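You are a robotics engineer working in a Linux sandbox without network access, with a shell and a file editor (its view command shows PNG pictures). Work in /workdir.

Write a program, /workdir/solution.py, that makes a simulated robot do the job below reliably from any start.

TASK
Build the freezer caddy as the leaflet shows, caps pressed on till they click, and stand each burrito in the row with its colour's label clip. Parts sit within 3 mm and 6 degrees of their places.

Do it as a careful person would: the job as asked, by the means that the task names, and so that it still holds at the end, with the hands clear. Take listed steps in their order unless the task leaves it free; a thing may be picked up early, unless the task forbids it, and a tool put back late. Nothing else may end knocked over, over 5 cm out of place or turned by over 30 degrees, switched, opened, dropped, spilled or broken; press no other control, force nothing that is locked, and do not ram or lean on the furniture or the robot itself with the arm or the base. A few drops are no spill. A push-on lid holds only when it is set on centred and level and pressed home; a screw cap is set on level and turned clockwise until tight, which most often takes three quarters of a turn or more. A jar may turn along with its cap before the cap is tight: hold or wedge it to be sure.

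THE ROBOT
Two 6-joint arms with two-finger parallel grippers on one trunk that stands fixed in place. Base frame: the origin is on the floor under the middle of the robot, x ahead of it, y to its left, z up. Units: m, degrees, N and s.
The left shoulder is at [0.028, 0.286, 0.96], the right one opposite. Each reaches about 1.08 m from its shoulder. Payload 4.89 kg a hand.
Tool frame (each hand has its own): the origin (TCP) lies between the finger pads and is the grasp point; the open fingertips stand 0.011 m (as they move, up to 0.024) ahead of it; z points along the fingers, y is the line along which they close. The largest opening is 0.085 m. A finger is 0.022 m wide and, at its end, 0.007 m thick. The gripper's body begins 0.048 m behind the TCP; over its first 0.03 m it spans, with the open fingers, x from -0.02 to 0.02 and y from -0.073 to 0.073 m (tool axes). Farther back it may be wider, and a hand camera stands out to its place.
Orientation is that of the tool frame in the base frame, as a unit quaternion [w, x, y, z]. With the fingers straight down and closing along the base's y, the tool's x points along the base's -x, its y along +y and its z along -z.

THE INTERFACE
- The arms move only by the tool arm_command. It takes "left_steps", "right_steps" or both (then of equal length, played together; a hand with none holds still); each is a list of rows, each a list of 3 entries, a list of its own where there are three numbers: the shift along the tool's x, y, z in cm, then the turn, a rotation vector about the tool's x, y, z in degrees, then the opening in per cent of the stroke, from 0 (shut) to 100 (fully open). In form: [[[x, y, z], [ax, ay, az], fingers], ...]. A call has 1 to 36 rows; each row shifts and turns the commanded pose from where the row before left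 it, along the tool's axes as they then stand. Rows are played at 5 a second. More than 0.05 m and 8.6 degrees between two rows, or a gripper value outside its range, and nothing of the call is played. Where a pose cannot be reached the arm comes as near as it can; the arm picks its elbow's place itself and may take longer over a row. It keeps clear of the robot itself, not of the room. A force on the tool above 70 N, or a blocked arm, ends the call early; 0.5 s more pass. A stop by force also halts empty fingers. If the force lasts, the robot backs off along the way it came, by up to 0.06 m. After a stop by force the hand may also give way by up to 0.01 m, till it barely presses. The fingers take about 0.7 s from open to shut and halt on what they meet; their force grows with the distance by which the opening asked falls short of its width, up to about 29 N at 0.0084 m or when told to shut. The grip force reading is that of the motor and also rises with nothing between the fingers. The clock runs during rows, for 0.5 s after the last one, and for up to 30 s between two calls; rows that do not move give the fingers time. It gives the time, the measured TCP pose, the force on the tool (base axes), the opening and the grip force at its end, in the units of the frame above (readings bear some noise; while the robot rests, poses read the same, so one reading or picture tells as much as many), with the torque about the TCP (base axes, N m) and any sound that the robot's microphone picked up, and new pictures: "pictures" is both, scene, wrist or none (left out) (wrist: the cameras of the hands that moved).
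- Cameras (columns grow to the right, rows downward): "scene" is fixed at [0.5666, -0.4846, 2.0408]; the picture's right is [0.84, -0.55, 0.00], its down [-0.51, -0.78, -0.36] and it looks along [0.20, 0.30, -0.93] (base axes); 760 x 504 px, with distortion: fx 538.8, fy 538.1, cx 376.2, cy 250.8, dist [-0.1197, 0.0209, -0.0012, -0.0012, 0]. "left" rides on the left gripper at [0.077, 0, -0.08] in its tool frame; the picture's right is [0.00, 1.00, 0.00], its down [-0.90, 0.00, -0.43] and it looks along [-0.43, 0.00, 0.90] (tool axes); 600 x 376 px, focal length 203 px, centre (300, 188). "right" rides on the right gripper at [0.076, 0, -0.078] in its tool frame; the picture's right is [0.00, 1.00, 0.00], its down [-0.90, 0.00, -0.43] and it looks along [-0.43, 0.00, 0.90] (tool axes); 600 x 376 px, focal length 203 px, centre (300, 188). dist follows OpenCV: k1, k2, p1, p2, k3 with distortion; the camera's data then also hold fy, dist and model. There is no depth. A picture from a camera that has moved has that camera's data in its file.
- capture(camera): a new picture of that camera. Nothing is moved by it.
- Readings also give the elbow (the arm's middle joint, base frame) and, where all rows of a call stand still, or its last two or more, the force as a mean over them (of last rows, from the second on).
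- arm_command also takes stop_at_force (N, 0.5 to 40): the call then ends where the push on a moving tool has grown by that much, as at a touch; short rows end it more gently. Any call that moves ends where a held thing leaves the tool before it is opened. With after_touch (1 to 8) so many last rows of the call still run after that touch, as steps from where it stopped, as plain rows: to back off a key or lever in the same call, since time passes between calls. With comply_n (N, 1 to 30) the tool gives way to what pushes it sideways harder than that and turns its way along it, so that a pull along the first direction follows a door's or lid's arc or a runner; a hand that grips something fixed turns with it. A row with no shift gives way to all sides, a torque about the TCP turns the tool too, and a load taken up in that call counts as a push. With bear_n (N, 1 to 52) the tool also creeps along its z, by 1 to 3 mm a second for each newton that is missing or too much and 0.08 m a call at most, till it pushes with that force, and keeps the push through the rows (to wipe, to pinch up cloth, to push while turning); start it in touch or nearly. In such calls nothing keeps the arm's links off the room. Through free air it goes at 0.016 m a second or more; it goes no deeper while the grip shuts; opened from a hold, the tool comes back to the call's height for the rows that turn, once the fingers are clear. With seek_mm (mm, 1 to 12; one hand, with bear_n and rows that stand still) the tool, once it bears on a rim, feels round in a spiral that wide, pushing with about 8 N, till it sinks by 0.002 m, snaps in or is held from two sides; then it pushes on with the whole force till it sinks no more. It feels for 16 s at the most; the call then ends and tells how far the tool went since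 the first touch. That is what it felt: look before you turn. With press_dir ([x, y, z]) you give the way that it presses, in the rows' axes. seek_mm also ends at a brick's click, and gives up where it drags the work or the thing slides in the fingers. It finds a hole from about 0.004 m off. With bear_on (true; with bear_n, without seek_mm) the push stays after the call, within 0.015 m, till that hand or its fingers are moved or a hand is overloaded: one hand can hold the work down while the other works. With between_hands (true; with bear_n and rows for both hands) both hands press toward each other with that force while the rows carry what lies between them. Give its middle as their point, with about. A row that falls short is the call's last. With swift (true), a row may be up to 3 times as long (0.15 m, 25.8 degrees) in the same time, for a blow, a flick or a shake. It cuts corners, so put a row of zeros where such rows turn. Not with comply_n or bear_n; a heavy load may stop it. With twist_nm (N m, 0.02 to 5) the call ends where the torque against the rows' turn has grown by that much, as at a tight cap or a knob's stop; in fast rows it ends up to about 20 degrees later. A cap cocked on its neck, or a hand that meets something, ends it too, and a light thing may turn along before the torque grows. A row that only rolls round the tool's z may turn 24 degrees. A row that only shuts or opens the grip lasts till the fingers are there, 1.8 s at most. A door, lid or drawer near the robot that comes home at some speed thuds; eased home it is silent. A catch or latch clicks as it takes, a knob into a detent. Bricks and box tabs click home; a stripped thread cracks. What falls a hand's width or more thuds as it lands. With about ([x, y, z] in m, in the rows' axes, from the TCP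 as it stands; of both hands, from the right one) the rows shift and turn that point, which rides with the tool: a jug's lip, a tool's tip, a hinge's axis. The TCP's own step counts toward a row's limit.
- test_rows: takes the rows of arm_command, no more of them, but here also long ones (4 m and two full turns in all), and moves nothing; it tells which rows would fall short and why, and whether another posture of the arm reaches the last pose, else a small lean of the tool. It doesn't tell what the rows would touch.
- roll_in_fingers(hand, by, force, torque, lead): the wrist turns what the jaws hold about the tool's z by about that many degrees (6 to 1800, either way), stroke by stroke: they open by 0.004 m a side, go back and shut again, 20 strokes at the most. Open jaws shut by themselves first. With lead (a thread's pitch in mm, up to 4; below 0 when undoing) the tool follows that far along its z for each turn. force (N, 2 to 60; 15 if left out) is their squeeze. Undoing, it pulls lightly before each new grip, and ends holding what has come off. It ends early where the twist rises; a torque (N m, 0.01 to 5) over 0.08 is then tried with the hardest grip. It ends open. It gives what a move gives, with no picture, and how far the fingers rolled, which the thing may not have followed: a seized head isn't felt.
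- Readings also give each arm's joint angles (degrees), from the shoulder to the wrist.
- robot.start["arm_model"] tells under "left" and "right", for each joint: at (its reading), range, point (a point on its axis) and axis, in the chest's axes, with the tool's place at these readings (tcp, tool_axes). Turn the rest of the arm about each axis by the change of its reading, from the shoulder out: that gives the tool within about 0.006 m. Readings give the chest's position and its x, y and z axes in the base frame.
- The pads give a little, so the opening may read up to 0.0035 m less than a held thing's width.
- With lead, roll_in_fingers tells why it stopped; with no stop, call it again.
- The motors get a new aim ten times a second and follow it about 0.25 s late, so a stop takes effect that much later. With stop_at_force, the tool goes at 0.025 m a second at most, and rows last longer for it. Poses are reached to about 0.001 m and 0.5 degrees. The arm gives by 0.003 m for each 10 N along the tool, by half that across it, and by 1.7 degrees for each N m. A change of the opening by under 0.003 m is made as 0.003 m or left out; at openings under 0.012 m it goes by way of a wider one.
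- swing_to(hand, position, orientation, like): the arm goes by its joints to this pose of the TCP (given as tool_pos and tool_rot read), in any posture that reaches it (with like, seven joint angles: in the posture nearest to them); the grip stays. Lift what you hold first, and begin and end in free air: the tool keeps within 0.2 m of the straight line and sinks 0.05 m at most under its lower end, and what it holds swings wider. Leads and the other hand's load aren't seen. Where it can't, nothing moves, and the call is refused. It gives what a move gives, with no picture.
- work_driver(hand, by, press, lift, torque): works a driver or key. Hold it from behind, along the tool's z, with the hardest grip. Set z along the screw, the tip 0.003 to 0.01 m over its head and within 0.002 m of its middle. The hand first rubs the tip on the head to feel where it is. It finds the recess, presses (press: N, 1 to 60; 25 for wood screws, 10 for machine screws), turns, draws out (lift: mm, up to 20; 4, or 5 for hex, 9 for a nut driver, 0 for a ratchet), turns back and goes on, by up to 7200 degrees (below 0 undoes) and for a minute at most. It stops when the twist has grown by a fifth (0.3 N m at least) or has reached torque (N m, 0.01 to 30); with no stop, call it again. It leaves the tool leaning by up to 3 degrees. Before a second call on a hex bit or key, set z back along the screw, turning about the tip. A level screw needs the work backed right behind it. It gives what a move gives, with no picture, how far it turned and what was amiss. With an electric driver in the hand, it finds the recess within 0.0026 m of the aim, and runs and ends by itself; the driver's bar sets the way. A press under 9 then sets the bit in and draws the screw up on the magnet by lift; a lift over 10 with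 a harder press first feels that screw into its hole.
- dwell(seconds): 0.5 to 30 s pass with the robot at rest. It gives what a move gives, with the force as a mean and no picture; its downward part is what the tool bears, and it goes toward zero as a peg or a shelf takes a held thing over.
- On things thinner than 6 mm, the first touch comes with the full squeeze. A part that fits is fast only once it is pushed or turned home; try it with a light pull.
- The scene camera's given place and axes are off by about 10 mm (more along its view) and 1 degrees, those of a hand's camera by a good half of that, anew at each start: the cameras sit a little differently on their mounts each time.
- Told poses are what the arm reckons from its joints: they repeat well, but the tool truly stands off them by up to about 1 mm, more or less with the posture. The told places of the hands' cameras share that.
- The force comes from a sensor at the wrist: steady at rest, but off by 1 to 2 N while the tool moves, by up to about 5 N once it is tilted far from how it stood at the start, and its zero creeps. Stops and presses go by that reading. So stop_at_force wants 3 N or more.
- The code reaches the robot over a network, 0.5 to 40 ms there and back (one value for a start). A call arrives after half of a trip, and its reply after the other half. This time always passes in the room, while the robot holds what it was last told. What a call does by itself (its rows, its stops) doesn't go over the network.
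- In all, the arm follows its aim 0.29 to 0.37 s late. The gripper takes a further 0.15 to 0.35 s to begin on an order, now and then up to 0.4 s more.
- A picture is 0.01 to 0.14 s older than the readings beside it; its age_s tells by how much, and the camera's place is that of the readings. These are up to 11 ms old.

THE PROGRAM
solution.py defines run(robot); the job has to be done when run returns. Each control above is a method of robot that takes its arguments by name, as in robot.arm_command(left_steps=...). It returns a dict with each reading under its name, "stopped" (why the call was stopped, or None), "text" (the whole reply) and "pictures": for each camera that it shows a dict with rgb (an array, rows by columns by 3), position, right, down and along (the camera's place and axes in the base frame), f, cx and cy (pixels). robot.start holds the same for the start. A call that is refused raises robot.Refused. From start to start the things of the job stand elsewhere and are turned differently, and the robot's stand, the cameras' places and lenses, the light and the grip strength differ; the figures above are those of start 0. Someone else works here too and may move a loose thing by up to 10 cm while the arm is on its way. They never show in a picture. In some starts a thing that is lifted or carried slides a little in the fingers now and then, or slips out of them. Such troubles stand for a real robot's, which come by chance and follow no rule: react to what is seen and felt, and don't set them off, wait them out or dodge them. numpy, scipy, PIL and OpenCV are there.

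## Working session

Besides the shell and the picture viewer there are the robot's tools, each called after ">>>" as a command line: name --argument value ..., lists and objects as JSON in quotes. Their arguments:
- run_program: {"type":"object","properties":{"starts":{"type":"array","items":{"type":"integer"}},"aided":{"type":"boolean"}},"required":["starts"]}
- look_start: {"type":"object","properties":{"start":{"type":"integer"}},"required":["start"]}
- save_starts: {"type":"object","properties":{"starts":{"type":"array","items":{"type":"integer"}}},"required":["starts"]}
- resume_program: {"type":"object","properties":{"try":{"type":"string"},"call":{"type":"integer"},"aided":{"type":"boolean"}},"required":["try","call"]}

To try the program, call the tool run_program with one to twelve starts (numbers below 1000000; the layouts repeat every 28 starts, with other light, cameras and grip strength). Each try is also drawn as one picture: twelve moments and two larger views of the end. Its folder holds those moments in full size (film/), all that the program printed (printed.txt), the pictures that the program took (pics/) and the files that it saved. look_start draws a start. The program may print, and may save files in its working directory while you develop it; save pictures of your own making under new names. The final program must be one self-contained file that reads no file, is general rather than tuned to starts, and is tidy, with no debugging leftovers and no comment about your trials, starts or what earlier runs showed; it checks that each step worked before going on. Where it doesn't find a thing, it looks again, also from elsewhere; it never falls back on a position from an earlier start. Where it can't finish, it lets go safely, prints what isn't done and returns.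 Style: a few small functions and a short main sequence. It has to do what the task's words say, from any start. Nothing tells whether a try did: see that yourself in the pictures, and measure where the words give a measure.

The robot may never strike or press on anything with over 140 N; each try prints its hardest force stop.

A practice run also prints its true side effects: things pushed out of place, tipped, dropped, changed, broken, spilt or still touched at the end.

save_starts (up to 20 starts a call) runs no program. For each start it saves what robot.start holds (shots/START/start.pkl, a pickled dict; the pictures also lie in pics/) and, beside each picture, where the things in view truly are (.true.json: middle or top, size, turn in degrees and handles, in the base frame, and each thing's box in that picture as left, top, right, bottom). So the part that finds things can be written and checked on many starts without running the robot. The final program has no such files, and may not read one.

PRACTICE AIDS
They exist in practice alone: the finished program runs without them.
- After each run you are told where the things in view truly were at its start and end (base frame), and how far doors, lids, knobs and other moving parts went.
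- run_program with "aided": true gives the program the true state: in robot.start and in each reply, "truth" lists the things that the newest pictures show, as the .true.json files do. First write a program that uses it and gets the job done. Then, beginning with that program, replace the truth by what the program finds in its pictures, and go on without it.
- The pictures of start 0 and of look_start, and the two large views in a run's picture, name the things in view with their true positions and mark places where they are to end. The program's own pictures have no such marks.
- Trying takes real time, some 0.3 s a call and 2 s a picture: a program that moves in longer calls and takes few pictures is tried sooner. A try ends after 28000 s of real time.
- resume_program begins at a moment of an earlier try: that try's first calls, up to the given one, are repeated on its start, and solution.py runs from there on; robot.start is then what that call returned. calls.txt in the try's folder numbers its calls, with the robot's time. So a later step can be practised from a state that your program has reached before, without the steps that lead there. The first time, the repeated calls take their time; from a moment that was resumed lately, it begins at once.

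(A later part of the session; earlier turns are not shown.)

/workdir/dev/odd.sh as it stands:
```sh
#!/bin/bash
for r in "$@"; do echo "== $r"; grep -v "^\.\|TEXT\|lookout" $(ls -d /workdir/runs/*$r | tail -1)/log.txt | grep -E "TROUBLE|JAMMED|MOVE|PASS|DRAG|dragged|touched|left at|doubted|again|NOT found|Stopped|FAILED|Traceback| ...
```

>>> run_program --starts '[31,32,33,35,37,39,42,43,45,51,54]' --aided true

```text
start 31: the simulator could not run this start; take another

start 32: the simulator could not run this start; take another

start 33: the program ran to its end; ended at 1867 s after 613 calls; force stops 0; side effects: none; picture: runs/023_start33/film.png
truly, at the start (base frame, m): caddy base middle [0.81, -0.026, 0.951], turned -72.0 degrees; side panel middle [0.723, 0.182, 0.948], turned -72.0 degrees; end panel middle [0.627, 0.152, 0.948], turned -72.0 degrees; short divider middle [0.813, -0.261, 0.948], turned -72.0 degrees; side panel middle [0.77, 0.198, 0.948], turned -72.0 degrees; end panel middle [0.675, 0.167, 0.948], turned -72.0 degrees; short divider middle [0.86, -0.246, 0.948], turned -72.0 degrees; long divider middle [0.908, -0.231, 0.948], turned -72.0 degrees; label clip middle [0.721, -0.305, 0.927], turned 128.0 degrees; frozen burrito middle [0.573, 0.313, 0.931], turned 14.0 degrees; frozen burrito middle [0.646, 0.336, 0.931], turned 19.0 degrees; frozen burrito middle [0.829, 0.293, 0.931], turned 58.0 degrees; label clip middle [0.883, -0.516, 0.927], turned 168.0 degrees; frozen burrito middle [0.815, -0.439, 0.931], turned 13.0 degrees; frozen burrito middle [0.887, -0.416, 0.931], turned -161.0 degrees; frozen burrito middle [0.973, -0.374, 0.931], turned 165.0 degrees
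truly, at the end (base frame, m): caddy base middle [0.811, -0.025, 0.951], turned -73.0 degrees; side panel middle [0.865, -0.009, 0.952], turned -73.0 degrees; end panel middle [0.836, -0.105, 0.952], turned -163.0 degrees; short divider middle [0.802, 0.002, 0.952], turned 17.0 degrees; side panel middle [0.757, -0.041, 0.952], turned -73.0 degrees; end panel middle [0.786, 0.055, 0.952], turned 17.0 degrees; short divider middle [0.819, -0.051, 0.952], turned 17.0 degrees; long divider middle [0.81, -0.025, 0.952], turned 107.0 degrees; label clip middle [0.757, -0.041, 0.983], turned -73.0 degrees; frozen burrito middle [0.801, -0.09, 0.977], turned 18.0 degrees; frozen burrito middle [0.785, -0.033, 0.977], turned -13.0 degrees; frozen burrito middle [0.768, 0.018, 0.977], turned -72.0 degrees; label clip middle [0.865, -0.01, 0.983], turned 108.0 degrees; frozen burrito middle [0.822, 0.039, 0.977], turned 17.0 degrees; frozen burrito middle [0.837, -0.015, 0.977], turned 48.0 degrees; frozen burrito middle [0.854, -0.068, 0.977], turned 62.0 degrees
END calls 613 time 1867.4 cpu 264

start 35: the program ran to its end; ended at 1636 s after 519 calls; force stops 0; side effects: none; picture: runs/023_start35/film.png
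truly, at the start (base frame, m): caddy base middle [0.81, 0.045, 0.951], turned -72.0 degrees; side panel middle [0.723, 0.253, 0.948], turned -72.0 degrees; end panel middle [0.627, 0.223, 0.948], turned -72.0 degrees; short divider middle [0.813, -0.191, 0.948], turned -72.0 degrees; side panel middle [0.77, 0.268, 0.948], turned -72.0 degrees; end panel middle [0.675, 0.238, 0.948], turned -72.0 degrees; short divider middle [0.86, -0.175, 0.948], turned -72.0 degrees; long divider middle [0.908, -0.16, 0.948], turned -72.0 degrees; label clip middle [0.696, -0.136, 0.927], turned -24.0 degrees; frozen burrito middle [0.573, 0.384, 0.931], turned 14.0 degrees; frozen burrito middle [0.646, 0.407, 0.931], turned 19.0 degrees; frozen burrito middle [0.82, 0.449, 0.931], turned 8.0 degrees; label clip middle [0.746, -0.292, 0.927], turned -98.0 degrees; frozen burrito middle [0.815, -0.368, 0.931], turned 13.0 degrees; frozen burrito middle [0.887, -0.345, 0.931], turned -161.0 degrees; frozen burrito middle [1.028, -0.296, 0.931], turned -133.0 degrees
truly, at the end (base frame, m): caddy base middle [0.81, 0.045, 0.951], turned -72.0 degrees; side panel middle [0.863, 0.063, 0.952], turned -72.0 degrees; end panel middle [0.835, -0.036, 0.952], turned -162.0 degrees; short divider middle [0.818, 0.018, 0.952], turned 18.0 degrees; side panel middle [0.756, 0.027, 0.952], turned -72.0 degrees; end panel middle [0.783, 0.124, 0.952], turned 18.0 degrees; short divider middle [0.801, 0.071, 0.952], turned 18.0 degrees; long divider middle [0.809, 0.044, 0.952], turned -72.0 degrees; label clip middle [0.756, 0.027, 0.983], turned -72.0 degrees; frozen burrito middle [0.8, -0.016, 0.977], turned 18.0 degrees; frozen burrito middle [0.785, 0.035, 0.977], turned -27.0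 degrees; frozen burrito middle [0.765, 0.088, 0.977], turned -27.0 degrees; label clip middle [0.863, 0.061, 0.983], turned 108.0 degrees; frozen burrito middle [0.823, 0.105, 0.977], turned 32.0 degrees; frozen burrito middle [0.837, 0.054, 0.977], turned 63.0 degrees; frozen burrito middle [0.855, 0.0, 0.977], turned 64.0 degrees
END calls 519 time 1636.2 cpu 222

start 37: the program ran to its end; ended at 1369 s after 445 calls; force stops 0; side effects: none; picture: runs/023_start37/film.png
truly, at the start (base frame, m): caddy base middle [0.846, -0.061, 0.951], turned -72.0 degrees; side panel middle [0.758, 0.147, 0.948], turned -72.0 degrees; end panel middle [0.663, 0.117, 0.948], turned -72.0 degrees; short divider middle [0.859, -0.302, 0.948], turned -64.0 degrees; side panel middle [0.806, 0.162, 0.948], turned -72.0 degrees; end panel middle [0.71, 0.132, 0.948], turned -72.0 degrees; short divider middle [0.904, -0.28, 0.948], turned -64.0 degrees; long divider middle [0.949, -0.258, 0.948], turned -64.0 degrees; label clip middle [0.786, -0.376, 0.927], turned -87.0 degrees; frozen burrito middle [0.609, 0.278, 0.931], turned 14.0 degrees; frozen burrito middle [0.681, 0.301, 0.931], turned 19.0 degrees; frozen burrito middle [0.828, 0.357, 0.931], turned 28.0 degrees; label clip middle [0.781, -0.203, 0.927], turned 150.0 degrees; frozen burrito middle [0.85, -0.474, 0.931], turned 13.0 degrees; frozen burrito middle [0.923, -0.451, 0.931], turned -161.0 degrees; frozen burrito middle [1.092, -0.388, 0.931], turned -141.0 degrees
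truly, at the end (base frame, m): caddy base middle [0.845, -0.061, 0.951], turned -72.0 degrees; side panel middle [0.899, -0.043, 0.952], turned -72.0 degrees; end panel middle [0.819, 0.02, 0.952], turned -162.0 degrees; short divider middle [0.837, -0.033, 0.952], turned 18.0 degrees; side panel middle [0.792, -0.078, 0.952], turned -72.0 degrees; end panel middle [0.872, -0.14, 0.952], turned -162.0 degrees; short divider middle [0.854, -0.087, 0.952], turned 18.0 degrees; long divider middle [0.845, -0.06, 0.952], turned 108.0 degrees; label clip middle [0.792, -0.079, 0.983], turned -72.0 degrees; frozen burrito middle [0.82, -0.069, 0.977], turned -27.0 degrees; frozen burrito middle [0.836, -0.123, 0.977], turned 18.0 degrees; frozen burrito middle [0.803, -0.018, 0.977], turned -27.0 degrees; label clip middle [0.899, -0.042, 0.983], turned 108.0 degrees; frozen burrito middle [0.854, 0.002, 0.977], turned 18.0 degrees; frozen burrito middle [0.871, -0.051, 0.977], turned 63.0 degrees; frozen burrito middle [0.889, -0.102, 0.977], turned 58.0 degrees
END calls 445 time 1369.1 cpu 186

start 39: the simulator could not run this start; take another

start 42: the program ran to its end; ended at 1454 s after 484 calls; force stops 0; side effects: none; picture: runs/023_start42/film.png
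truly, at the start (base frame, m): caddy base middle [0.81, 0.116, 0.951], turned -72.0 degrees; side panel middle [0.723, 0.324, 0.948], turned -72.0 degrees; end panel middle [0.627, 0.293, 0.948], turned -72.0 degrees; short divider middle [0.813, -0.12, 0.948], turned -72.0 degrees; side panel middle [0.77, 0.339, 0.948], turned -72.0 degrees; end panel middle [0.675, 0.309, 0.948], turned -72.0 degrees; short divider middle [0.86, -0.105, 0.948], turned -72.0 degrees; long divider middle [0.908, -0.089, 0.948], turned -72.0 degrees; label clip middle [0.745, -0.149, 0.935], turned -99.0 degrees; frozen burrito middle [0.578, 0.445, 0.931], turned 14.0 degrees; frozen burrito middle [0.773, 0.521, 0.931], turned 45.0 degrees; frozen burrito middle [0.676, 0.492, 0.931], turned 32.0 degrees; label clip middle [0.694, -0.054, 0.927], turned 161.0 degrees; frozen burrito middle [0.83, -0.311, 0.931], turned 21.0 degrees; frozen burrito middle [0.887, -0.274, 0.931], turned -161.0 degrees; frozen burrito middle [1.053, -0.196, 0.931], turned -159.0 degrees
truly, at the end (base frame, m): caddy base middle [0.811, 0.116, 0.951], turned -73.0 degrees; side panel middle [0.865, 0.132, 0.952], turned -73.0 degrees; end panel middle [0.786, 0.196, 0.952], turned 17.0 degrees; short divider middle [0.803, 0.142, 0.952], turned 18.0 degrees; side panel middle [0.758, 0.098, 0.952], turned -73.0 degrees; end panel middle [0.836, 0.035, 0.952], turned 17.0 degrees; short divider middle [0.82, 0.089, 0.952], turned -162.0 degrees; long divider middle [0.812, 0.115, 0.952], turned -73.0 degrees; label clip middle [0.758, 0.098, 0.983], turned -72.0 degrees; frozen burrito middle [0.801, 0.054, 0.977], turned 17.0 degrees; frozen burrito middle [0.786, 0.105, 0.977], turned -27.0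 degrees; frozen burrito middle [0.766, 0.158, 0.977], turned -28.0 degrees; label clip middle [0.866, 0.131, 0.983], turned 107.0 degrees; frozen burrito middle [0.822, 0.177, 0.977], turned 33.0 degrees; frozen burrito middle [0.838, 0.124, 0.977], turned 64.0 degrees; frozen burrito middle [0.854, 0.072, 0.977], turned 63.0 degrees
END calls 484 time 1453.9 cpu 227

start 43: the simulator could not run this start; take another

start 45: the program ran to its end; ended at 1622 s after 526 calls; force stops 0; side effects: none; picture: runs/023_start45/film.png
truly, at the start (base frame, m): caddy base middle [0.775, 0.08, 0.951], turned -72.0 degrees; side panel middle [0.687, 0.289, 0.948], turned -72.0 degrees; end panel middle [0.592, 0.258, 0.948], turned -72.0 degrees; short divider middle [0.777, -0.155, 0.948], turned -72.0 degrees; side panel middle [0.735, 0.304, 0.948], turned -72.0 degrees; end panel middle [0.64, 0.273, 0.948], turned -72.0 degrees; short divider middle [0.825, -0.14, 0.948], turned -72.0 degrees; long divider middle [0.872, -0.125, 0.948], turned -72.0 degrees; label clip middle [0.946, -0.049, 0.927], turned -58.0 degrees; frozen burrito middle [0.538, 0.419, 0.931], turned 14.0 degrees; frozen burrito middle [0.61, 0.442, 0.931], turned 19.0 degrees; frozen burrito middle [0.749, 0.463, 0.931], turned 29.0 degrees; label clip middle [0.68, -0.195, 0.915], turned -86.0 degrees; frozen burrito middle [0.78, -0.333, 0.931], turned 13.0 degrees; frozen burrito middle [0.852, -0.31, 0.931], turned -161.0 degrees; frozen burrito middle [0.963, -0.248, 0.931], turned -173.0 degrees
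truly, at the end (base frame, m): caddy base middle [0.775, 0.08, 0.951], turned -72.0 degrees; side panel middle [0.829, 0.098, 0.952], turned -72.0 degrees; end panel middle [0.801, 0.001, 0.952], turned -162.0 degrees; short divider middle [0.767, 0.107, 0.952], turned 18.0 degrees; side panel middle [0.722, 0.064, 0.952], turned -72.0 degrees; end panel middle [0.75, 0.161, 0.952], turned 18.0 degrees; short divider middle [0.784, 0.054, 0.952], turned 18.0 degrees; long divider middle [0.776, 0.08, 0.952], turned -72.0 degrees; label clip middle [0.722, 0.065, 0.983], turned -72.0 degrees; frozen burrito middle [0.765, 0.018, 0.977], turned 18.0 degrees; frozen burrito middle [0.733, 0.124, 0.977], turned -27.0 degrees; frozen burrito middle [0.75, 0.071, 0.977], turned -27.0 degrees; label clip middle [0.829, 0.097, 0.983], turned -72.0 degrees; frozen burrito middle [0.789, 0.144, 0.977], turned 19.0 degrees; frozen burrito middle [0.803, 0.089, 0.977], turned 63.0 degrees; frozen burrito middle [0.821, 0.037, 0.977], turned 35.0 degrees
END calls 526 time 1621.6 cpu 235

start 51: the program ran to its end; ended at 1526 s after 503 calls; force stops 0; side effects: none; picture: runs/023_start51/film.png
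truly, at the start (base frame, m): caddy base middle [0.81, 0.045, 0.951], turned -72.0 degrees; side panel middle [0.723, 0.253, 0.948], turned -72.0 degrees; end panel middle [0.627, 0.223, 0.948], turned -72.0 degrees; short divider middle [0.813, -0.191, 0.948], turned -72.0 degrees; side panel middle [0.77, 0.268, 0.948], turned -72.0 degrees; end panel middle [0.675, 0.238, 0.948], turned -72.0 degrees; short divider middle [0.86, -0.175, 0.948], turned -72.0 degrees; long divider middle [0.908, -0.16, 0.948], turned -72.0 degrees; label clip middle [0.693, -0.1, 0.915], turned -87.0 degrees; frozen burrito middle [0.575, 0.373, 0.931], turned 11.0 degrees; frozen burrito middle [0.646, 0.407, 0.931], turned 19.0 degrees; frozen burrito middle [0.771, 0.416, 0.931], turned 53.0 degrees; label clip middle [1.018, -0.232, 0.927], turned 37.0 degrees; frozen burrito middle [0.825, -0.393, 0.931], turned 4.0 degrees; frozen burrito middle [0.887, -0.345, 0.931], turned -161.0 degrees; frozen burrito middle [0.96, -0.322, 0.931], turned -158.0 degrees
truly, at the end (base frame, m): caddy base middle [0.81, 0.045, 0.951], turned -73.0 degrees; side panel middle [0.864, 0.062, 0.952], turned -73.0 degrees; end panel middle [0.835, -0.035, 0.952], turned -162.0 degrees; short divider middle [0.802, 0.072, 0.952], turned 17.0 degrees; side panel middle [0.756, 0.028, 0.952], turned -73.0 degrees; end panel middle [0.785, 0.126, 0.952], turned 17.0 degrees; short divider middle [0.819, 0.018, 0.952], turned 18.0 degrees; long divider middle [0.811, 0.045, 0.952], turned -73.0 degrees; label clip middle [0.756, 0.028, 0.983], turned -73.0 degrees; frozen burrito middle [0.783, 0.036, 0.977], turned -28.0 degrees; frozen burrito middle [0.801, -0.016, 0.977], turned 17.0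 degrees; frozen burrito middle [0.768, 0.089, 0.977], turned -42.0 degrees; label clip middle [0.864, 0.062, 0.983], turned -72.0 degrees; frozen burrito middle [0.821, 0.109, 0.977], turned 17.0 degrees; frozen burrito middle [0.837, 0.053, 0.977], turned 47.0 degrees; frozen burrito middle [0.855, 0.0, 0.977], turned 62.0 degrees
END calls 503 time 1526.1 cpu 207

start 54: the program ran to its end; ended at 1674 s after 541 calls; force stops 0; side effects: none; picture: runs/023_start54/film.png
truly, at the start (base frame, m): caddy base middle [0.775, 0.08, 0.951], turned -72.0 degrees; side panel middle [0.687, 0.288, 0.948], turned -72.0 degrees; end panel middle [0.592, 0.258, 0.948], turned -72.0 degrees; short divider middle [0.777, -0.155, 0.948], turned -72.0 degrees; side panel middle [0.735, 0.304, 0.948], turned -72.0 degrees; end panel middle [0.64, 0.273, 0.948], turned -72.0 degrees; short divider middle [0.825, -0.14, 0.948], turned -72.0 degrees; long divider middle [0.872, -0.125, 0.948], turned -72.0 degrees; label clip middle [0.968, -0.104, 0.927], turned 158.0 degrees; frozen burrito middle [0.547, 0.405, 0.931], turned 13.0 degrees; frozen burrito middle [0.611, 0.442, 0.931], turned 19.0 degrees; frozen burrito middle [0.827, 0.448, 0.931], turned 38.0 degrees; label clip middle [0.694, -0.112, 0.927], turned -72.0 degrees; frozen burrito middle [0.782, -0.335, 0.931], turned 15.0 degrees; frozen burrito middle [0.864, -0.322, 0.931], turned -152.0 degrees; frozen burrito middle [1.014, -0.262, 0.931], turned -146.0 degrees
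truly, at the end (base frame, m): caddy base middle [0.773, 0.079, 0.951], turned -73.0 degrees; side panel middle [0.827, 0.096, 0.952], turned -73.0 degrees; end panel middle [0.797, -0.001, 0.952], turned -163.0 degrees; short divider middle [0.765, 0.106, 0.952], turned 17.0 degrees; side panel middle [0.72, 0.063, 0.952], turned -73.0 degrees; end panel middle [0.749, 0.16, 0.952], turned 17.0 degrees; short divider middle [0.781, 0.053, 0.952], turned 17.0 degrees; long divider middle [0.772, 0.08, 0.952], turned -73.0 degrees; label clip middle [0.72, 0.063, 0.983], turned -73.0 degrees; frozen burrito middle [0.747, 0.071, 0.977], turned -13.0 degrees; frozen burrito middle [0.765, 0.017, 0.977], turned 17.0 degrees; frozen burrito middle [0.731, 0.124, 0.977], turned -43.0 degrees; label clip middle [0.827, 0.095, 0.983], turned -73.0 degrees; frozen burrito middle [0.786, 0.14, 0.977], turned 32.0 degrees; frozen burrito middle [0.798, 0.087, 0.977], turned 63.0 degrees; frozen burrito middle [0.812, 0.034, 0.977], turned 62.0 degrees
END calls 541 time 1674.1 cpu 244
```

```bash
cd /workdir && ls && dev/odd.sh 023_start{33,35,37,42,45,51,54} 2>&1 | head -120
```

```text
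build.py
dev
pics
runs
shots
solution.py
src
start0
tr.py
v
== 023_start33
 JAMMED (0, 0.0) True [-0.6 0.1 -29.6 -0.2 -0.1 -0.2] [0.7 0.2 0] 4.0
  x7
TROUBLE the green clip does not go home @352
MOVE green clip @385 (261 25 234 up+z yaw -0) TRUE[-0.2 0.2 0.6] tilt 5 to @385 (120 -120 17 up+z yaw 0) TRUE[-117.1 65.
 left at 0.79 [0.4 0 0 0 0 -1.2] TRUE[0.2 0.9 0] tilt 0
MOVE green clip @390 (120 -120 17 up+z yaw -1) TRUE[0.2 0.9 0] tilt 0 to @390 (120 -120 17 up+z yaw 90) TRUE[0.6 0.9 0] 
 left at 0.79 [-0.9 0.3 0 0 0 -0.1] TRUE[-0.1 -1 0] tilt 0
TROUBLE the red burrito is not where it was @473
 F red burrito 0.79 @506 (-325 206 21 up+y yaw -135) TRUE[-1.1 1.1 0] tilt 90
== 023_start35
TROUBLE the cap is not where it was @237
 F cap 1 @271 (-93 -144 8 up+z yaw -72) 
 F cap 1 @288 (-93 -144 8 up+z yaw -72) 
MOVE green clip @349 (296 -162 17 up+z yaw -19) TRUE[0.3 0.8 0] tilt 0 to @349 (80 -120 17 up+z yaw 60) TRUE[-84.2 66.6 
 left at 0.76 [-0.5 0.2 0 0 0 -0.1] TRUE[1.2 1.5 0] tilt 0
== 023_start37
== 023_start42
 JAMMED (0, 0.0) True [-8.7 0 -38.6 -0.3 0.1 -0] [-0.5 1.5 1.9] 4.0
MOVE red clip @283 (239 -144 25 up+z yaw -26) TRUE[1.3 -1.3 0] tilt 0 to @283 (80 -120 17 up+z yaw 30) TRUE[54.4 -47.2 0
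 left at 0.91 [-0.3 5.1 0 0 0 -0.3] TRUE[0.4 -1 0] tilt 0
MOVE green burrito @446 (372 136 21 up+y yaw -174) TRUE[1 0.4 0] tilt 90 to @446 (400 40 21 up-x yaw -30) TRUE[-26.5 95.
 left at 0.81 [0 7.5 -6.2 6.8 0 -0] TRUE[-1.7 0.1 0] tilt 90
== 023_start45
 JAMMED (0, 0.0) True [6.6 0 -12.9 0 0 0.1] [-0.8 -1.7 -0.1] 4.1
MOVE green clip @314 (235 -172 5 up+y yaw -14) TRUE[-1 -1.9 0] tilt 90 to @314 (120 -120 17 up+z yaw -60) TRUE[114 -53.9
 left at 0.55 [1.2 1 0 0 0 -1.3] TRUE[-1.5 0.9 0] tilt 0
TROUBLE the green burrito is not where it was @423
== 023_start51
MOVE red clip @276 (99 -154 5 up+y yaw 163) TRUE[0.2 -1.5 0] tilt 90 to @276 (80 -120 5 up-y yaw -150) TRUE[19.6 -35.8 0
 left at 1.0 [-0.5 0 1.1 0 0.4 -0] TRUE[0.5 -1.5 0] tilt 90
MOVE red clip @292 (81 -121 5 up-y yaw -150) TRUE[0.5 -1.5 0] tilt 90 to @292 (80 -120 17 up+z yaw 60) TRUE[1.5 -2.2 -12
 left at 1.0 [0.6 0.9 0 0 0 0.9] TRUE[-0.3 -0.3 0] tilt 0
MOVE green clip @327 (330 107 17 up+z yaw 98) TRUE[-0.7 2 0] tilt 0 to @327 (320 80 17 up+z yaw 30) TRUE[9.4 29.2 0] til
 left at 0.67 [-0.8 -0.1 0 0 0 0.3] TRUE[0.1 0.4 0] tilt 0
MOVE green clip @342 (319 79 17 up+z yaw 30) TRUE[0.1 0.4 0] tilt 0 to @342 (80 -120 17 up+z yaw 60) TRUE[-82.2 65.5 56]
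 left at 0.8 [1.5 -0.1 0 0 0 0.1] TRUE[-0.3 0 0] tilt 0
== 023_start54
 JAMMED (0, 0.0) True [-0.6 -0.2 -42.1 0 -0.3 0.1] [0.6 0.1 -0.7] 4.0
  x4
TROUBLE the cap is not where it was @250
 F cap 0.97 @282 (-58 -140 8 up+z yaw -54) 
 F cap 0.98 @298 (-58 -140 8 up+z yaw -51) 
MOVE green clip @376 (166 -140 17 up+z yaw -0) TRUE[0.5 0.6 0] tilt 0 to @376 (120 -120 17 up+z yaw -30) TRUE[46.7 -19.1
 left at 0.69 [0.6 3.5 0 0 0 1.2] TRUE[-2.3 -3.8 0] tilt 0
```

```bash
cd /workdir && wc -l src/*.py && cat build.py && cat src/a_*.py src/b_*.py
```

```text
   97 src/a_geometry.py
  208 src/b_shapes.py
  159 src/c_arm.py
  262 src/d_vision.py
  167 src/e_plan.py
  102 src/f_bench.py
  128 src/g_survey.py
  351 src/h_handle.py
 1474 total
import glob,sys,pickle,base64
s=''.join(open(f).read() for f in sorted(glob.glob('/workdir/src/*.py')))
if 'final' in sys.argv: s=''.join(l for l in s.splitlines(True) if '#DBG' not in l)
else:
    cfg=eval('dict(%s)'%','.join(sys.argv[1:]))
    if 'run' in cfg:
        sys.path.insert(0,'/workdir/dev'); import st
        f=open(st.rundir(cfg['run'])+'/state.pkl','rb')
        while True:
            a=f.tell(); n=st.U(f).load()[0]
            if n==cfg['n']: b=f.tell(); f.seek(a); cfg['state']=base64.b64encode(f.read(b-a)); break
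    s+='\n_CFG = %r\n'%cfg+open('/workdir/dev/tail.py').read()
    if cfg.get('p'): s=s.replace('[0, 35, -30, 15, 50]','[0, 35, -30]')
open('/workdir/solution.py','w').write(s); compile(s,'s','exec'); print(len(s.splitlines()),'lines')
"""Build the freezer caddy and fill it, with two arms and their hand cameras.

Lengths are in mm, angles in degrees, poses are 4 x 4 matrices in the robot's base frame.
The caddy's own frame lies on the counter under its middle: x to the right, y to the back.
"""
from collections import namedtuple
from contextlib import suppress
from functools import lru_cache
from itertools import islice, product

import cv2
import numpy as np
from numpy.linalg import inv, norm
from scipy.ndimage import gaussian_filter, maximum_filter, maximum_filter1d
from scipy.spatial.transform import Rotation


class Trouble(Exception):
    """A step did not work out."""


class Misplanned(Trouble):
    """A closer look has shown that a step needs another plan."""


# ---------------------------------------------------------------- poses

def shift(x=0, y=0, z=0):
    pose = np.eye(4)
    pose[:3, 3] = x, y, z
    return pose


def turn(x=0, y=0, z=0):
    pose = np.eye(4)
    pose[:3, :3] = cv2.Rodrigues(np.radians([x, y, z]))[0]
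    return pose


def nudge(amounts):
    """The pose for six numbers: a shift and a rotation vector."""
    return shift(*amounts[:3]) @ turn(*amounts[3:])


def offset(a, b):
    """The six numbers that lead from pose a to pose b, in a's axes."""
    step = inv(a) @ b
    return np.r_[step[:3, 3], Rotation.from_matrix(step[:3, :3]).as_rotvec(degrees=True)]


def within(a, b, distance, angle):
    way = offset(a, b)
    return norm(way[:3]) <= distance and norm(way[3:]) <= angle


def turned(pose, motion):
    """The pose after a motion about its own origin, along the outer axes."""
    return shift(*pose[:3, 3]) @ motion @ shift(*-pose[:3, 3]) @ pose


def placed(pose, points):
    return points @ pose[:3, :3].T + pose[:3, 3]


STILL = np.eye(4)
DOWN = turn(y=180)  # fingers down, camera on the side of -x


def pointing(heading, tilt):
    """A tool orientation whose fingers lean by tilt toward heading."""
    return turn(z=heading) @ turn(y=-tilt) @ DOWN


class Frame:
    """A pose, given relative to whatever holds it."""

    def __init__(self, local, holder=None):
        self.local, self.holder = local, holder

    @property
    def pose(self):
        return self.holder.pose @ self.local if self.holder else self.local

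    def attach(self, holder):
        self.local, self.holder = inv(holder.pose) @ self.pose if holder else self.pose, holder


class Thing(Frame):
    def __init__(self, shape, local, holder=None):
        super().__init__(local, holder)
        self.shape = shape

    @property
    def askew(self):
        """Whether it lies otherwise than on a level surface."""
        ups = [(twin @ inv(rest))[:3, 2] for twin, rest in product(self.shape.twins, self.shape.rests)]
        return (ups @ self.pose[2, :3]).max() < 1 - 1e-9


# ---------------------------------------------------------------- shapes

def block(x, y, z):
    """The corners of a box; a side is a range, or a width about zero."""
    return np.array(list(product(*[s if np.ndim(s) else (-s / 2, s / 2) for s in (x, y, z)])), float)


def lathe(profile, x=0, y=0):
    angles = np.radians(np.arange(0, 360, 15))
    return np.array([(x + r * np.cos(a), y + r * np.sin(a), z) for r, z in profile for a in angles])


class Shape:
    """Convex pieces. Their boxes, with edges rounded off, stand in for them in tests of room and sight.

    Only the exact pieces are matched to pictures. The rests are the ways in which it can lie on the counter,
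    the twins the turns that leave it as it is."""

    def __init__(self, name, colour, exact, rough=(), rounding=0, rests=(STILL,), twins=(STILL,)):
        self.name, self.colour, self.rounding, self.rests, self.twins = name, colour, rounding, rests, twins
        self.exact, self.pieces = exact, [*exact, *rough]
        low, high = np.array([p.min(0) for p in self.pieces]), np.array([p.max(0) for p in self.pieces])
        self.middles, self.halves = (low + high) / 2, (high - low) / 2
        self.corners = np.vstack(self.pieces)
        self.radius = norm(self.corners, axis=1).max()

    def distance(self, points):
        outside = abs(points[:, None] - self.middles) - self.halves + self.rounding
        return (norm(np.maximum(outside, 0), axis=2) + np.minimum(outside.max(2), 0)).min(1) - self.rounding

    def entry(self, eye, rays):
        """After how many of its lengths each ray meets each piece."""
        rays = np.where(abs(rays) < 1e-6, 1e-6, rays)[:, None]
        middle, half = (self.middles - eye) / rays, (self.halves - self.rounding / 6) / abs(rays)
        near, far = (middle - half).max(2), (middle + half).min(2)
        return np.where((near < far) & (far > 0), near, np.inf)

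    @lru_cache(None)
    def balls(self):
        """Balls that fill the shape, as rows of x, y, z and radius."""
        balls = []
        for middle, half in zip(self.middles, self.halves):
            radius = half.min()
            axes = [np.linspace(radius - h, h - radius, int(np.ceil(2 * (h - radius) / max(radius, 6))) + 1)
                    for h in half]
            balls += [(*(middle + p), radius) for p in product(*axes)]
            balls += [(*(middle + p), self.rounding) for p in block(*2 * (half - self.rounding))]
        return np.unique(np.round(balls, 2), axis=0)


def clearance(movers, obstacles):
    """The least distance between two sets of things, up to 40 mm."""
    centres = np.vstack([placed(mover.pose, mover.shape.balls()[:, :3]) for mover in movers])
    radii = np.concatenate([mover.shape.balls()[:, 3] for mover in movers])
    least = 40
    for thing in obstacles:
        pose = thing.pose
        near = norm(centres - pose[:3, 3], axis=1) < thing.shape.radius + radii + max(least, 0)
        if near.any():
            least = min(least, (thing.shape.distance((centres[near] - pose[:3, 3]) @ pose[:3, :3]) - radii[near]).min())
    return least


# ---------------------------------------------------------------- the robot's shapes

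OPEN = 85
PAD = [(10.8, -38), (10.8, -4), (9.5, -0.9), (6.5, 0.4)]  # half of a finger's outline, back from its tip
FOREARM = Shape("forearm", "", [block(80, 80, (0, 435))], rounding=40)
WRIST_BEAM = Shape("wrist", "", [block(84, 230, 84)], rounding=38)
WRIST_JOINT = Shape("wrist", "", [block((-58, 142), 84, 84)], rounding=34)
PALM = Shape("palm", "", [block(78, 78, (-300, -74))], rounding=30)
FITTINGS = Shape("camera and plug", "", [block((35, 100), 42, (-118, -72)), block((-57, -26), 38, (-122, -74))])


def fingertip(gap):
    """How far the fingertips stand ahead of the tool point."""
    return np.sqrt(57 ** 2 - (gap / 2 - 5.7) ** 2) - 32.5


@lru_cache(None)
def fingers(gap):
    half, tip = gap / 2 + 0.3, fingertip(gap)
    pads = [np.array([(side * x, s * y, tip + z) for x, z in PAD for side in (-1, 1) for y in (half, half + 6.4)])
            for s in (-1, 1)]
    links = [block(40, max(gap + 62, 124), (-80, tip - 66))]
    for s in (-1, 1):
        links += [block(15, (s * (half + 6), s * (half + 12)), (tip - 38, tip - 6)),
                  block(34, (s * half * 0.75, s * (half + 27)), (tip - 51, tip - 39)),
                  block(39, (s * half * 0.4, s * (half + 36)), (tip - 66, tip - 51))]
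    return Shape("fingers", "black", pads, links)


# ---------------------------------------------------------------- the kit

# graze is how far the shut fingertips may seem to reach into what the part lies on
Grasp = namedtuple("Grasp", "pose width opening cost graze", defaults=[0])


def grasp(point, heading, tilt, beyond, width, opening, cost=0):
    """A grasp whose fingertips reach this far beyond a point of the part."""
    return Grasp(shift(*point) @ pointing(heading, tilt) @ shift(z=beyond - fingertip(width)), width, opening, cost)


class Part(Shape):
    """A shape to be put into the caddy.

    marks tell its top from its bottom: each is a pale point, followed by points in full colour. They lie on face.
    sag is how far it may come to hang lower by sliding in the fingers.
    dither is how far along and across it is shifted at a rim that it meets on its way home.
    drops are the heights from which it may slide home, skews the angles by which closing fingers may turn it."""

    def __init__(self, name, colour, exact, rests, twins, grasps, dither,
                 marks=(), face=(0, 1, 0), sag=0, rounding=0, drops=(0,), skews=()):
        super().__init__(name, colour, exact, rounding=rounding, rests=rests, twins=twins)
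        self.grasps, self.marks, self.face, self.sag, self.drops = grasps, np.array(marks, float), face, sag, drops
        self.skews = sorted([0, *skews, *np.negative(skews)], key=abs)
        pattern = [(0, 0), (1, 0), (-1, 0), (0, 1), (0, -1), (2, 0), (-2, 0), (1, 1), (-1, -1), (0, 2), (0, -2)]
        self.offsets = list(dict.fromkeys((x * dither[0], y * dither[1]) for x, y in pattern))


HALF_TURN = [STILL, turn(z=180)]
ANY_TURN = [turn(z=angle) for angle in range(0, 360, 15)]


def panel(name, colour, length, notches, ears=0):
    pieces = [block(length, 4, 60)] + [block(length + 2 * ears, 4, (10.5, 30))] * (ears > 0)
    spots = [x for x in (0, 6, -12, -24, 24, -51, -60) if abs(x) < length / 2 - 20]
    from_top = [grasp((x * (np.sign(tilt) or 1), 0, 30 - depth), 0, tilt, depth, 4, 21, abs(x) / 4 + 14 - depth)
                for tilt in (0, 15, -15, 25, -25, 35, -35, 45, -45) for x in spots for depth in (14, 8)]
    from_below = [grip._replace(pose=turn(y=180) @ grip.pose) for grip in from_top[::3]]
    from_ends = [grasp((side * (12 - length / 2), 0, z), 0, side * tilt, 10, 4, 21, 20)
                 for side in (1, -1) for tilt in (60, 90, 120) for z in (0, 15, -15)]
    by_edges = [grasp((x, 0, depth + abs(tilt) / 8), 0, tilt, 0, 60, opening, abs(x) / 4 + abs(tilt) / 2 + depth + 85 - opening)
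                for x in (0, -20, 20, -40, 40, -56, 56, -70, 70) if abs(x) < length / 2 - 10
                for tilt in (0, 15, -15, 30, -30) for depth in (-8, -2.3) for opening in (76, 70)]
    by_edges = [grip._replace(pose=turn(x=-90) @ grip.pose, graze=5) for grip in by_edges]
    marks = [[(x + aside, 1, z) for aside in (0, -7, 7)] for x, depth in notches for z in np.linspace(depth, np.sign(depth) * 27, 5)]
    return Part(name, colour, pieces, [shift(z=38), shift(z=2) @ turn(x=90)], HALF_TURN,
                from_top + from_below + from_ends + by_edges, (2, 1.5), marks, sag=25, skews=(3, 6))


def cap():
    grasps = [grasp((0, 0, -5 + 11 * abs(np.sin(np.radians(tilt)))), 0, tilt, 0, 24, 38)
              for tilt in (0, 10, 20, 30, 40, 50, -15, -30)]
    grasps += [grasp((0, 0, 0), 0, tilt, 7, 24, 38) for tilt in (90, 130, -130, 150, 180)]
    profile = [(12, -8), (12, 6.3), (11.5, 7.5), (10.3, 8)]
    rests = [shift(z=8), shift(z=12) @ turn(x=90), shift(z=8) @ turn(x=180)]
    hole = [[point, (0, 0, -6)] for point in lathe([(8, -8)])]
    return Part("cap", "black", [lathe(profile)], rests, ANY_TURN, grasps, (1.5, 1.5), hole, (0, 0, -1), rounding=4)


def clip(colour):
    by_faces = [grasp((0, 0, 9), 0, tilt, 8, 10, 22) for tilt in (0, 15, 30, 45, -15, -30, 60, -60)]
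    by_faces += [grasp((0, 0, 0), 0, tilt, 4, 10, 22) for tilt in (90, -90, 135, -135, 180)]
    by_ends = [grasp((0, y, z), heading, tilt * heading / 90, 0, 40, 54, 80) for heading in (90, -90)
               for y, z, tilt in ((0, 3, 0), (3, 6, 20), (2, 4, 35), (-5.5, 2, 45), (-5, 1, 55), (-2, 0, 90), (-5.5, 0, 135),
                                  (0, -3, 180))]
    rests = [shift(z=17), shift(z=5) @ turn(x=90)]
    label = [[(x, 5, z), (x, 5, -z)] for x in range(-14, 15, 2) for z in (7, 9, 11)]
    body = np.r_[block(40, 9.6, (-13, 17)), block(38, 9, (-15.2, 0))]
    return Part(colour + " clip", colour, [body], rests, HALF_TURN, by_faces + by_ends, (0, 1.2), label, drops=(0, 4, 8))


def burrito(colour):
    roll = lathe([(r, z * end) for r, z in ((21, 40), (19.8, 47), (17, 52.5), (11, 55)) for end in (-1, 1)])
    grasps = [grasp((0, 0, z), 0, tilt * side, beyond, 42, 52, abs(z - 30) / 4 + 12 - beyond)
              for z in (35, 28, 10) for tilt in (30, 37, 45, 60, 90) for side in (1, -1) for beyond in (12, 6)]
    twins = [twin @ end for twin in ANY_TURN for end in (STILL, turn(x=180))]
    return Part(colour + " burrito", colour, [roll], [shift(z=21) @ turn(x=90)], twins, grasps, (3, 3),
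                sag=8, rounding=19, drops=(0, 8, 16, 24), skews=(10, 20, 30, 40))


COUNTER = 910  # its height
CORNERS = list(product((-1, 1), (1, -1)))
SLOTS = (75, 25, -25, -75)
TOP = Shape("counter", "", [block(3000, 3000, (-100, 0))])
LEAFLET = Shape("leaflet", "paper", [block(420, (-1, 150), (0, 297))])
LEAFLET_FOOT = Shape("leaflet", "paper", [block(420, (0, 170), (0, 2)), block(420, (40, 170), (0, 60))])
RACK = Shape("rack", "wood", [block(90, 200, (0, 8))] + [block(90, (y - 9, y + 9), (8, 31)) for y in SLOTS],
             [block(116, (-75, -75), (8, 33))])
RACK_LOAD = Shape("whatever stands in a rack", "wood", [block(184, (y - 3, y + 3), (8, 68)) for y in SLOTS])
BASE = Shape("base", "grey", [block(199.6, 143.6, (0, 12))]
             + [block((76.2 * x, 91.8 * x), (48.3 * y, 63.7 * y), (12, 72)) for x, y in CORNERS]
             + [lathe([(4, 72), (4, 77), (3.5, 79), (2, 80.5)], 86 * x, 58 * y) for x, y in CORNERS])
SIDE_PANEL = panel("side panel", "blue", 161, [(-28, 13), (28, 13)])
END_PANEL = panel("end panel", "blue", 105, [(0, 13)])
SHORT_DIVIDER = panel("short divider", "white", 107, [(0, 3)], ears=10.5)
LONG_DIVIDER = panel("long divider", "white", 163, [(-28, -3), (28, -3)], ears=10.5)
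PANELS = SIDE_PANEL, END_PANEL, SHORT_DIVIDER, LONG_DIVIDER
CAP = cap()
RED_CLIP, GREEN_CLIP = clip("red"), clip("green")
RED_BURRITO, GREEN_BURRITO = burrito("red"), burrito("green")

# The leaflet's steps: what goes where in the caddy's frame.
STEPS = ([(SIDE_PANEL, shift(0, y, 42)) for y in (56, -56)]
         + [(END_PANEL, shift(x, 0, 42) @ turn(z=90)) for x in (84, -84)]
         + [(SHORT_DIVIDER, shift(x, 0, 42) @ turn(z=90)) for x in (-28, 28)]
         + [(LONG_DIVIDER, shift(0, 0, 42))]
         + [(CAP, shift(86 * x, 58 * y, 80.5)) for x, y in CORNERS]
         + [(RED_CLIP, shift(0, -56, 73)), (GREEN_CLIP, shift(0, 56, 73))]
         + [(RED_BURRITO, shift(x, -28, 67)) for x in (56, 0, -56)]
         + [(GREEN_BURRITO, shift(x, 28, 67)) for x in (-56, 0, 56)])

# Large things are looked for first, since a part of one could pass for a small one.
SEARCH_ORDER = ([RACK] * 2 + [SIDE_PANEL] * 2 + [END_PANEL] * 2 + [LONG_DIVIDER] + [SHORT_DIVIDER] * 2
                + [RED_BURRITO] * 3 + [GREEN_BURRITO] * 3 + [RED_CLIP, GREEN_CLIP] + [CAP] * 4)
```

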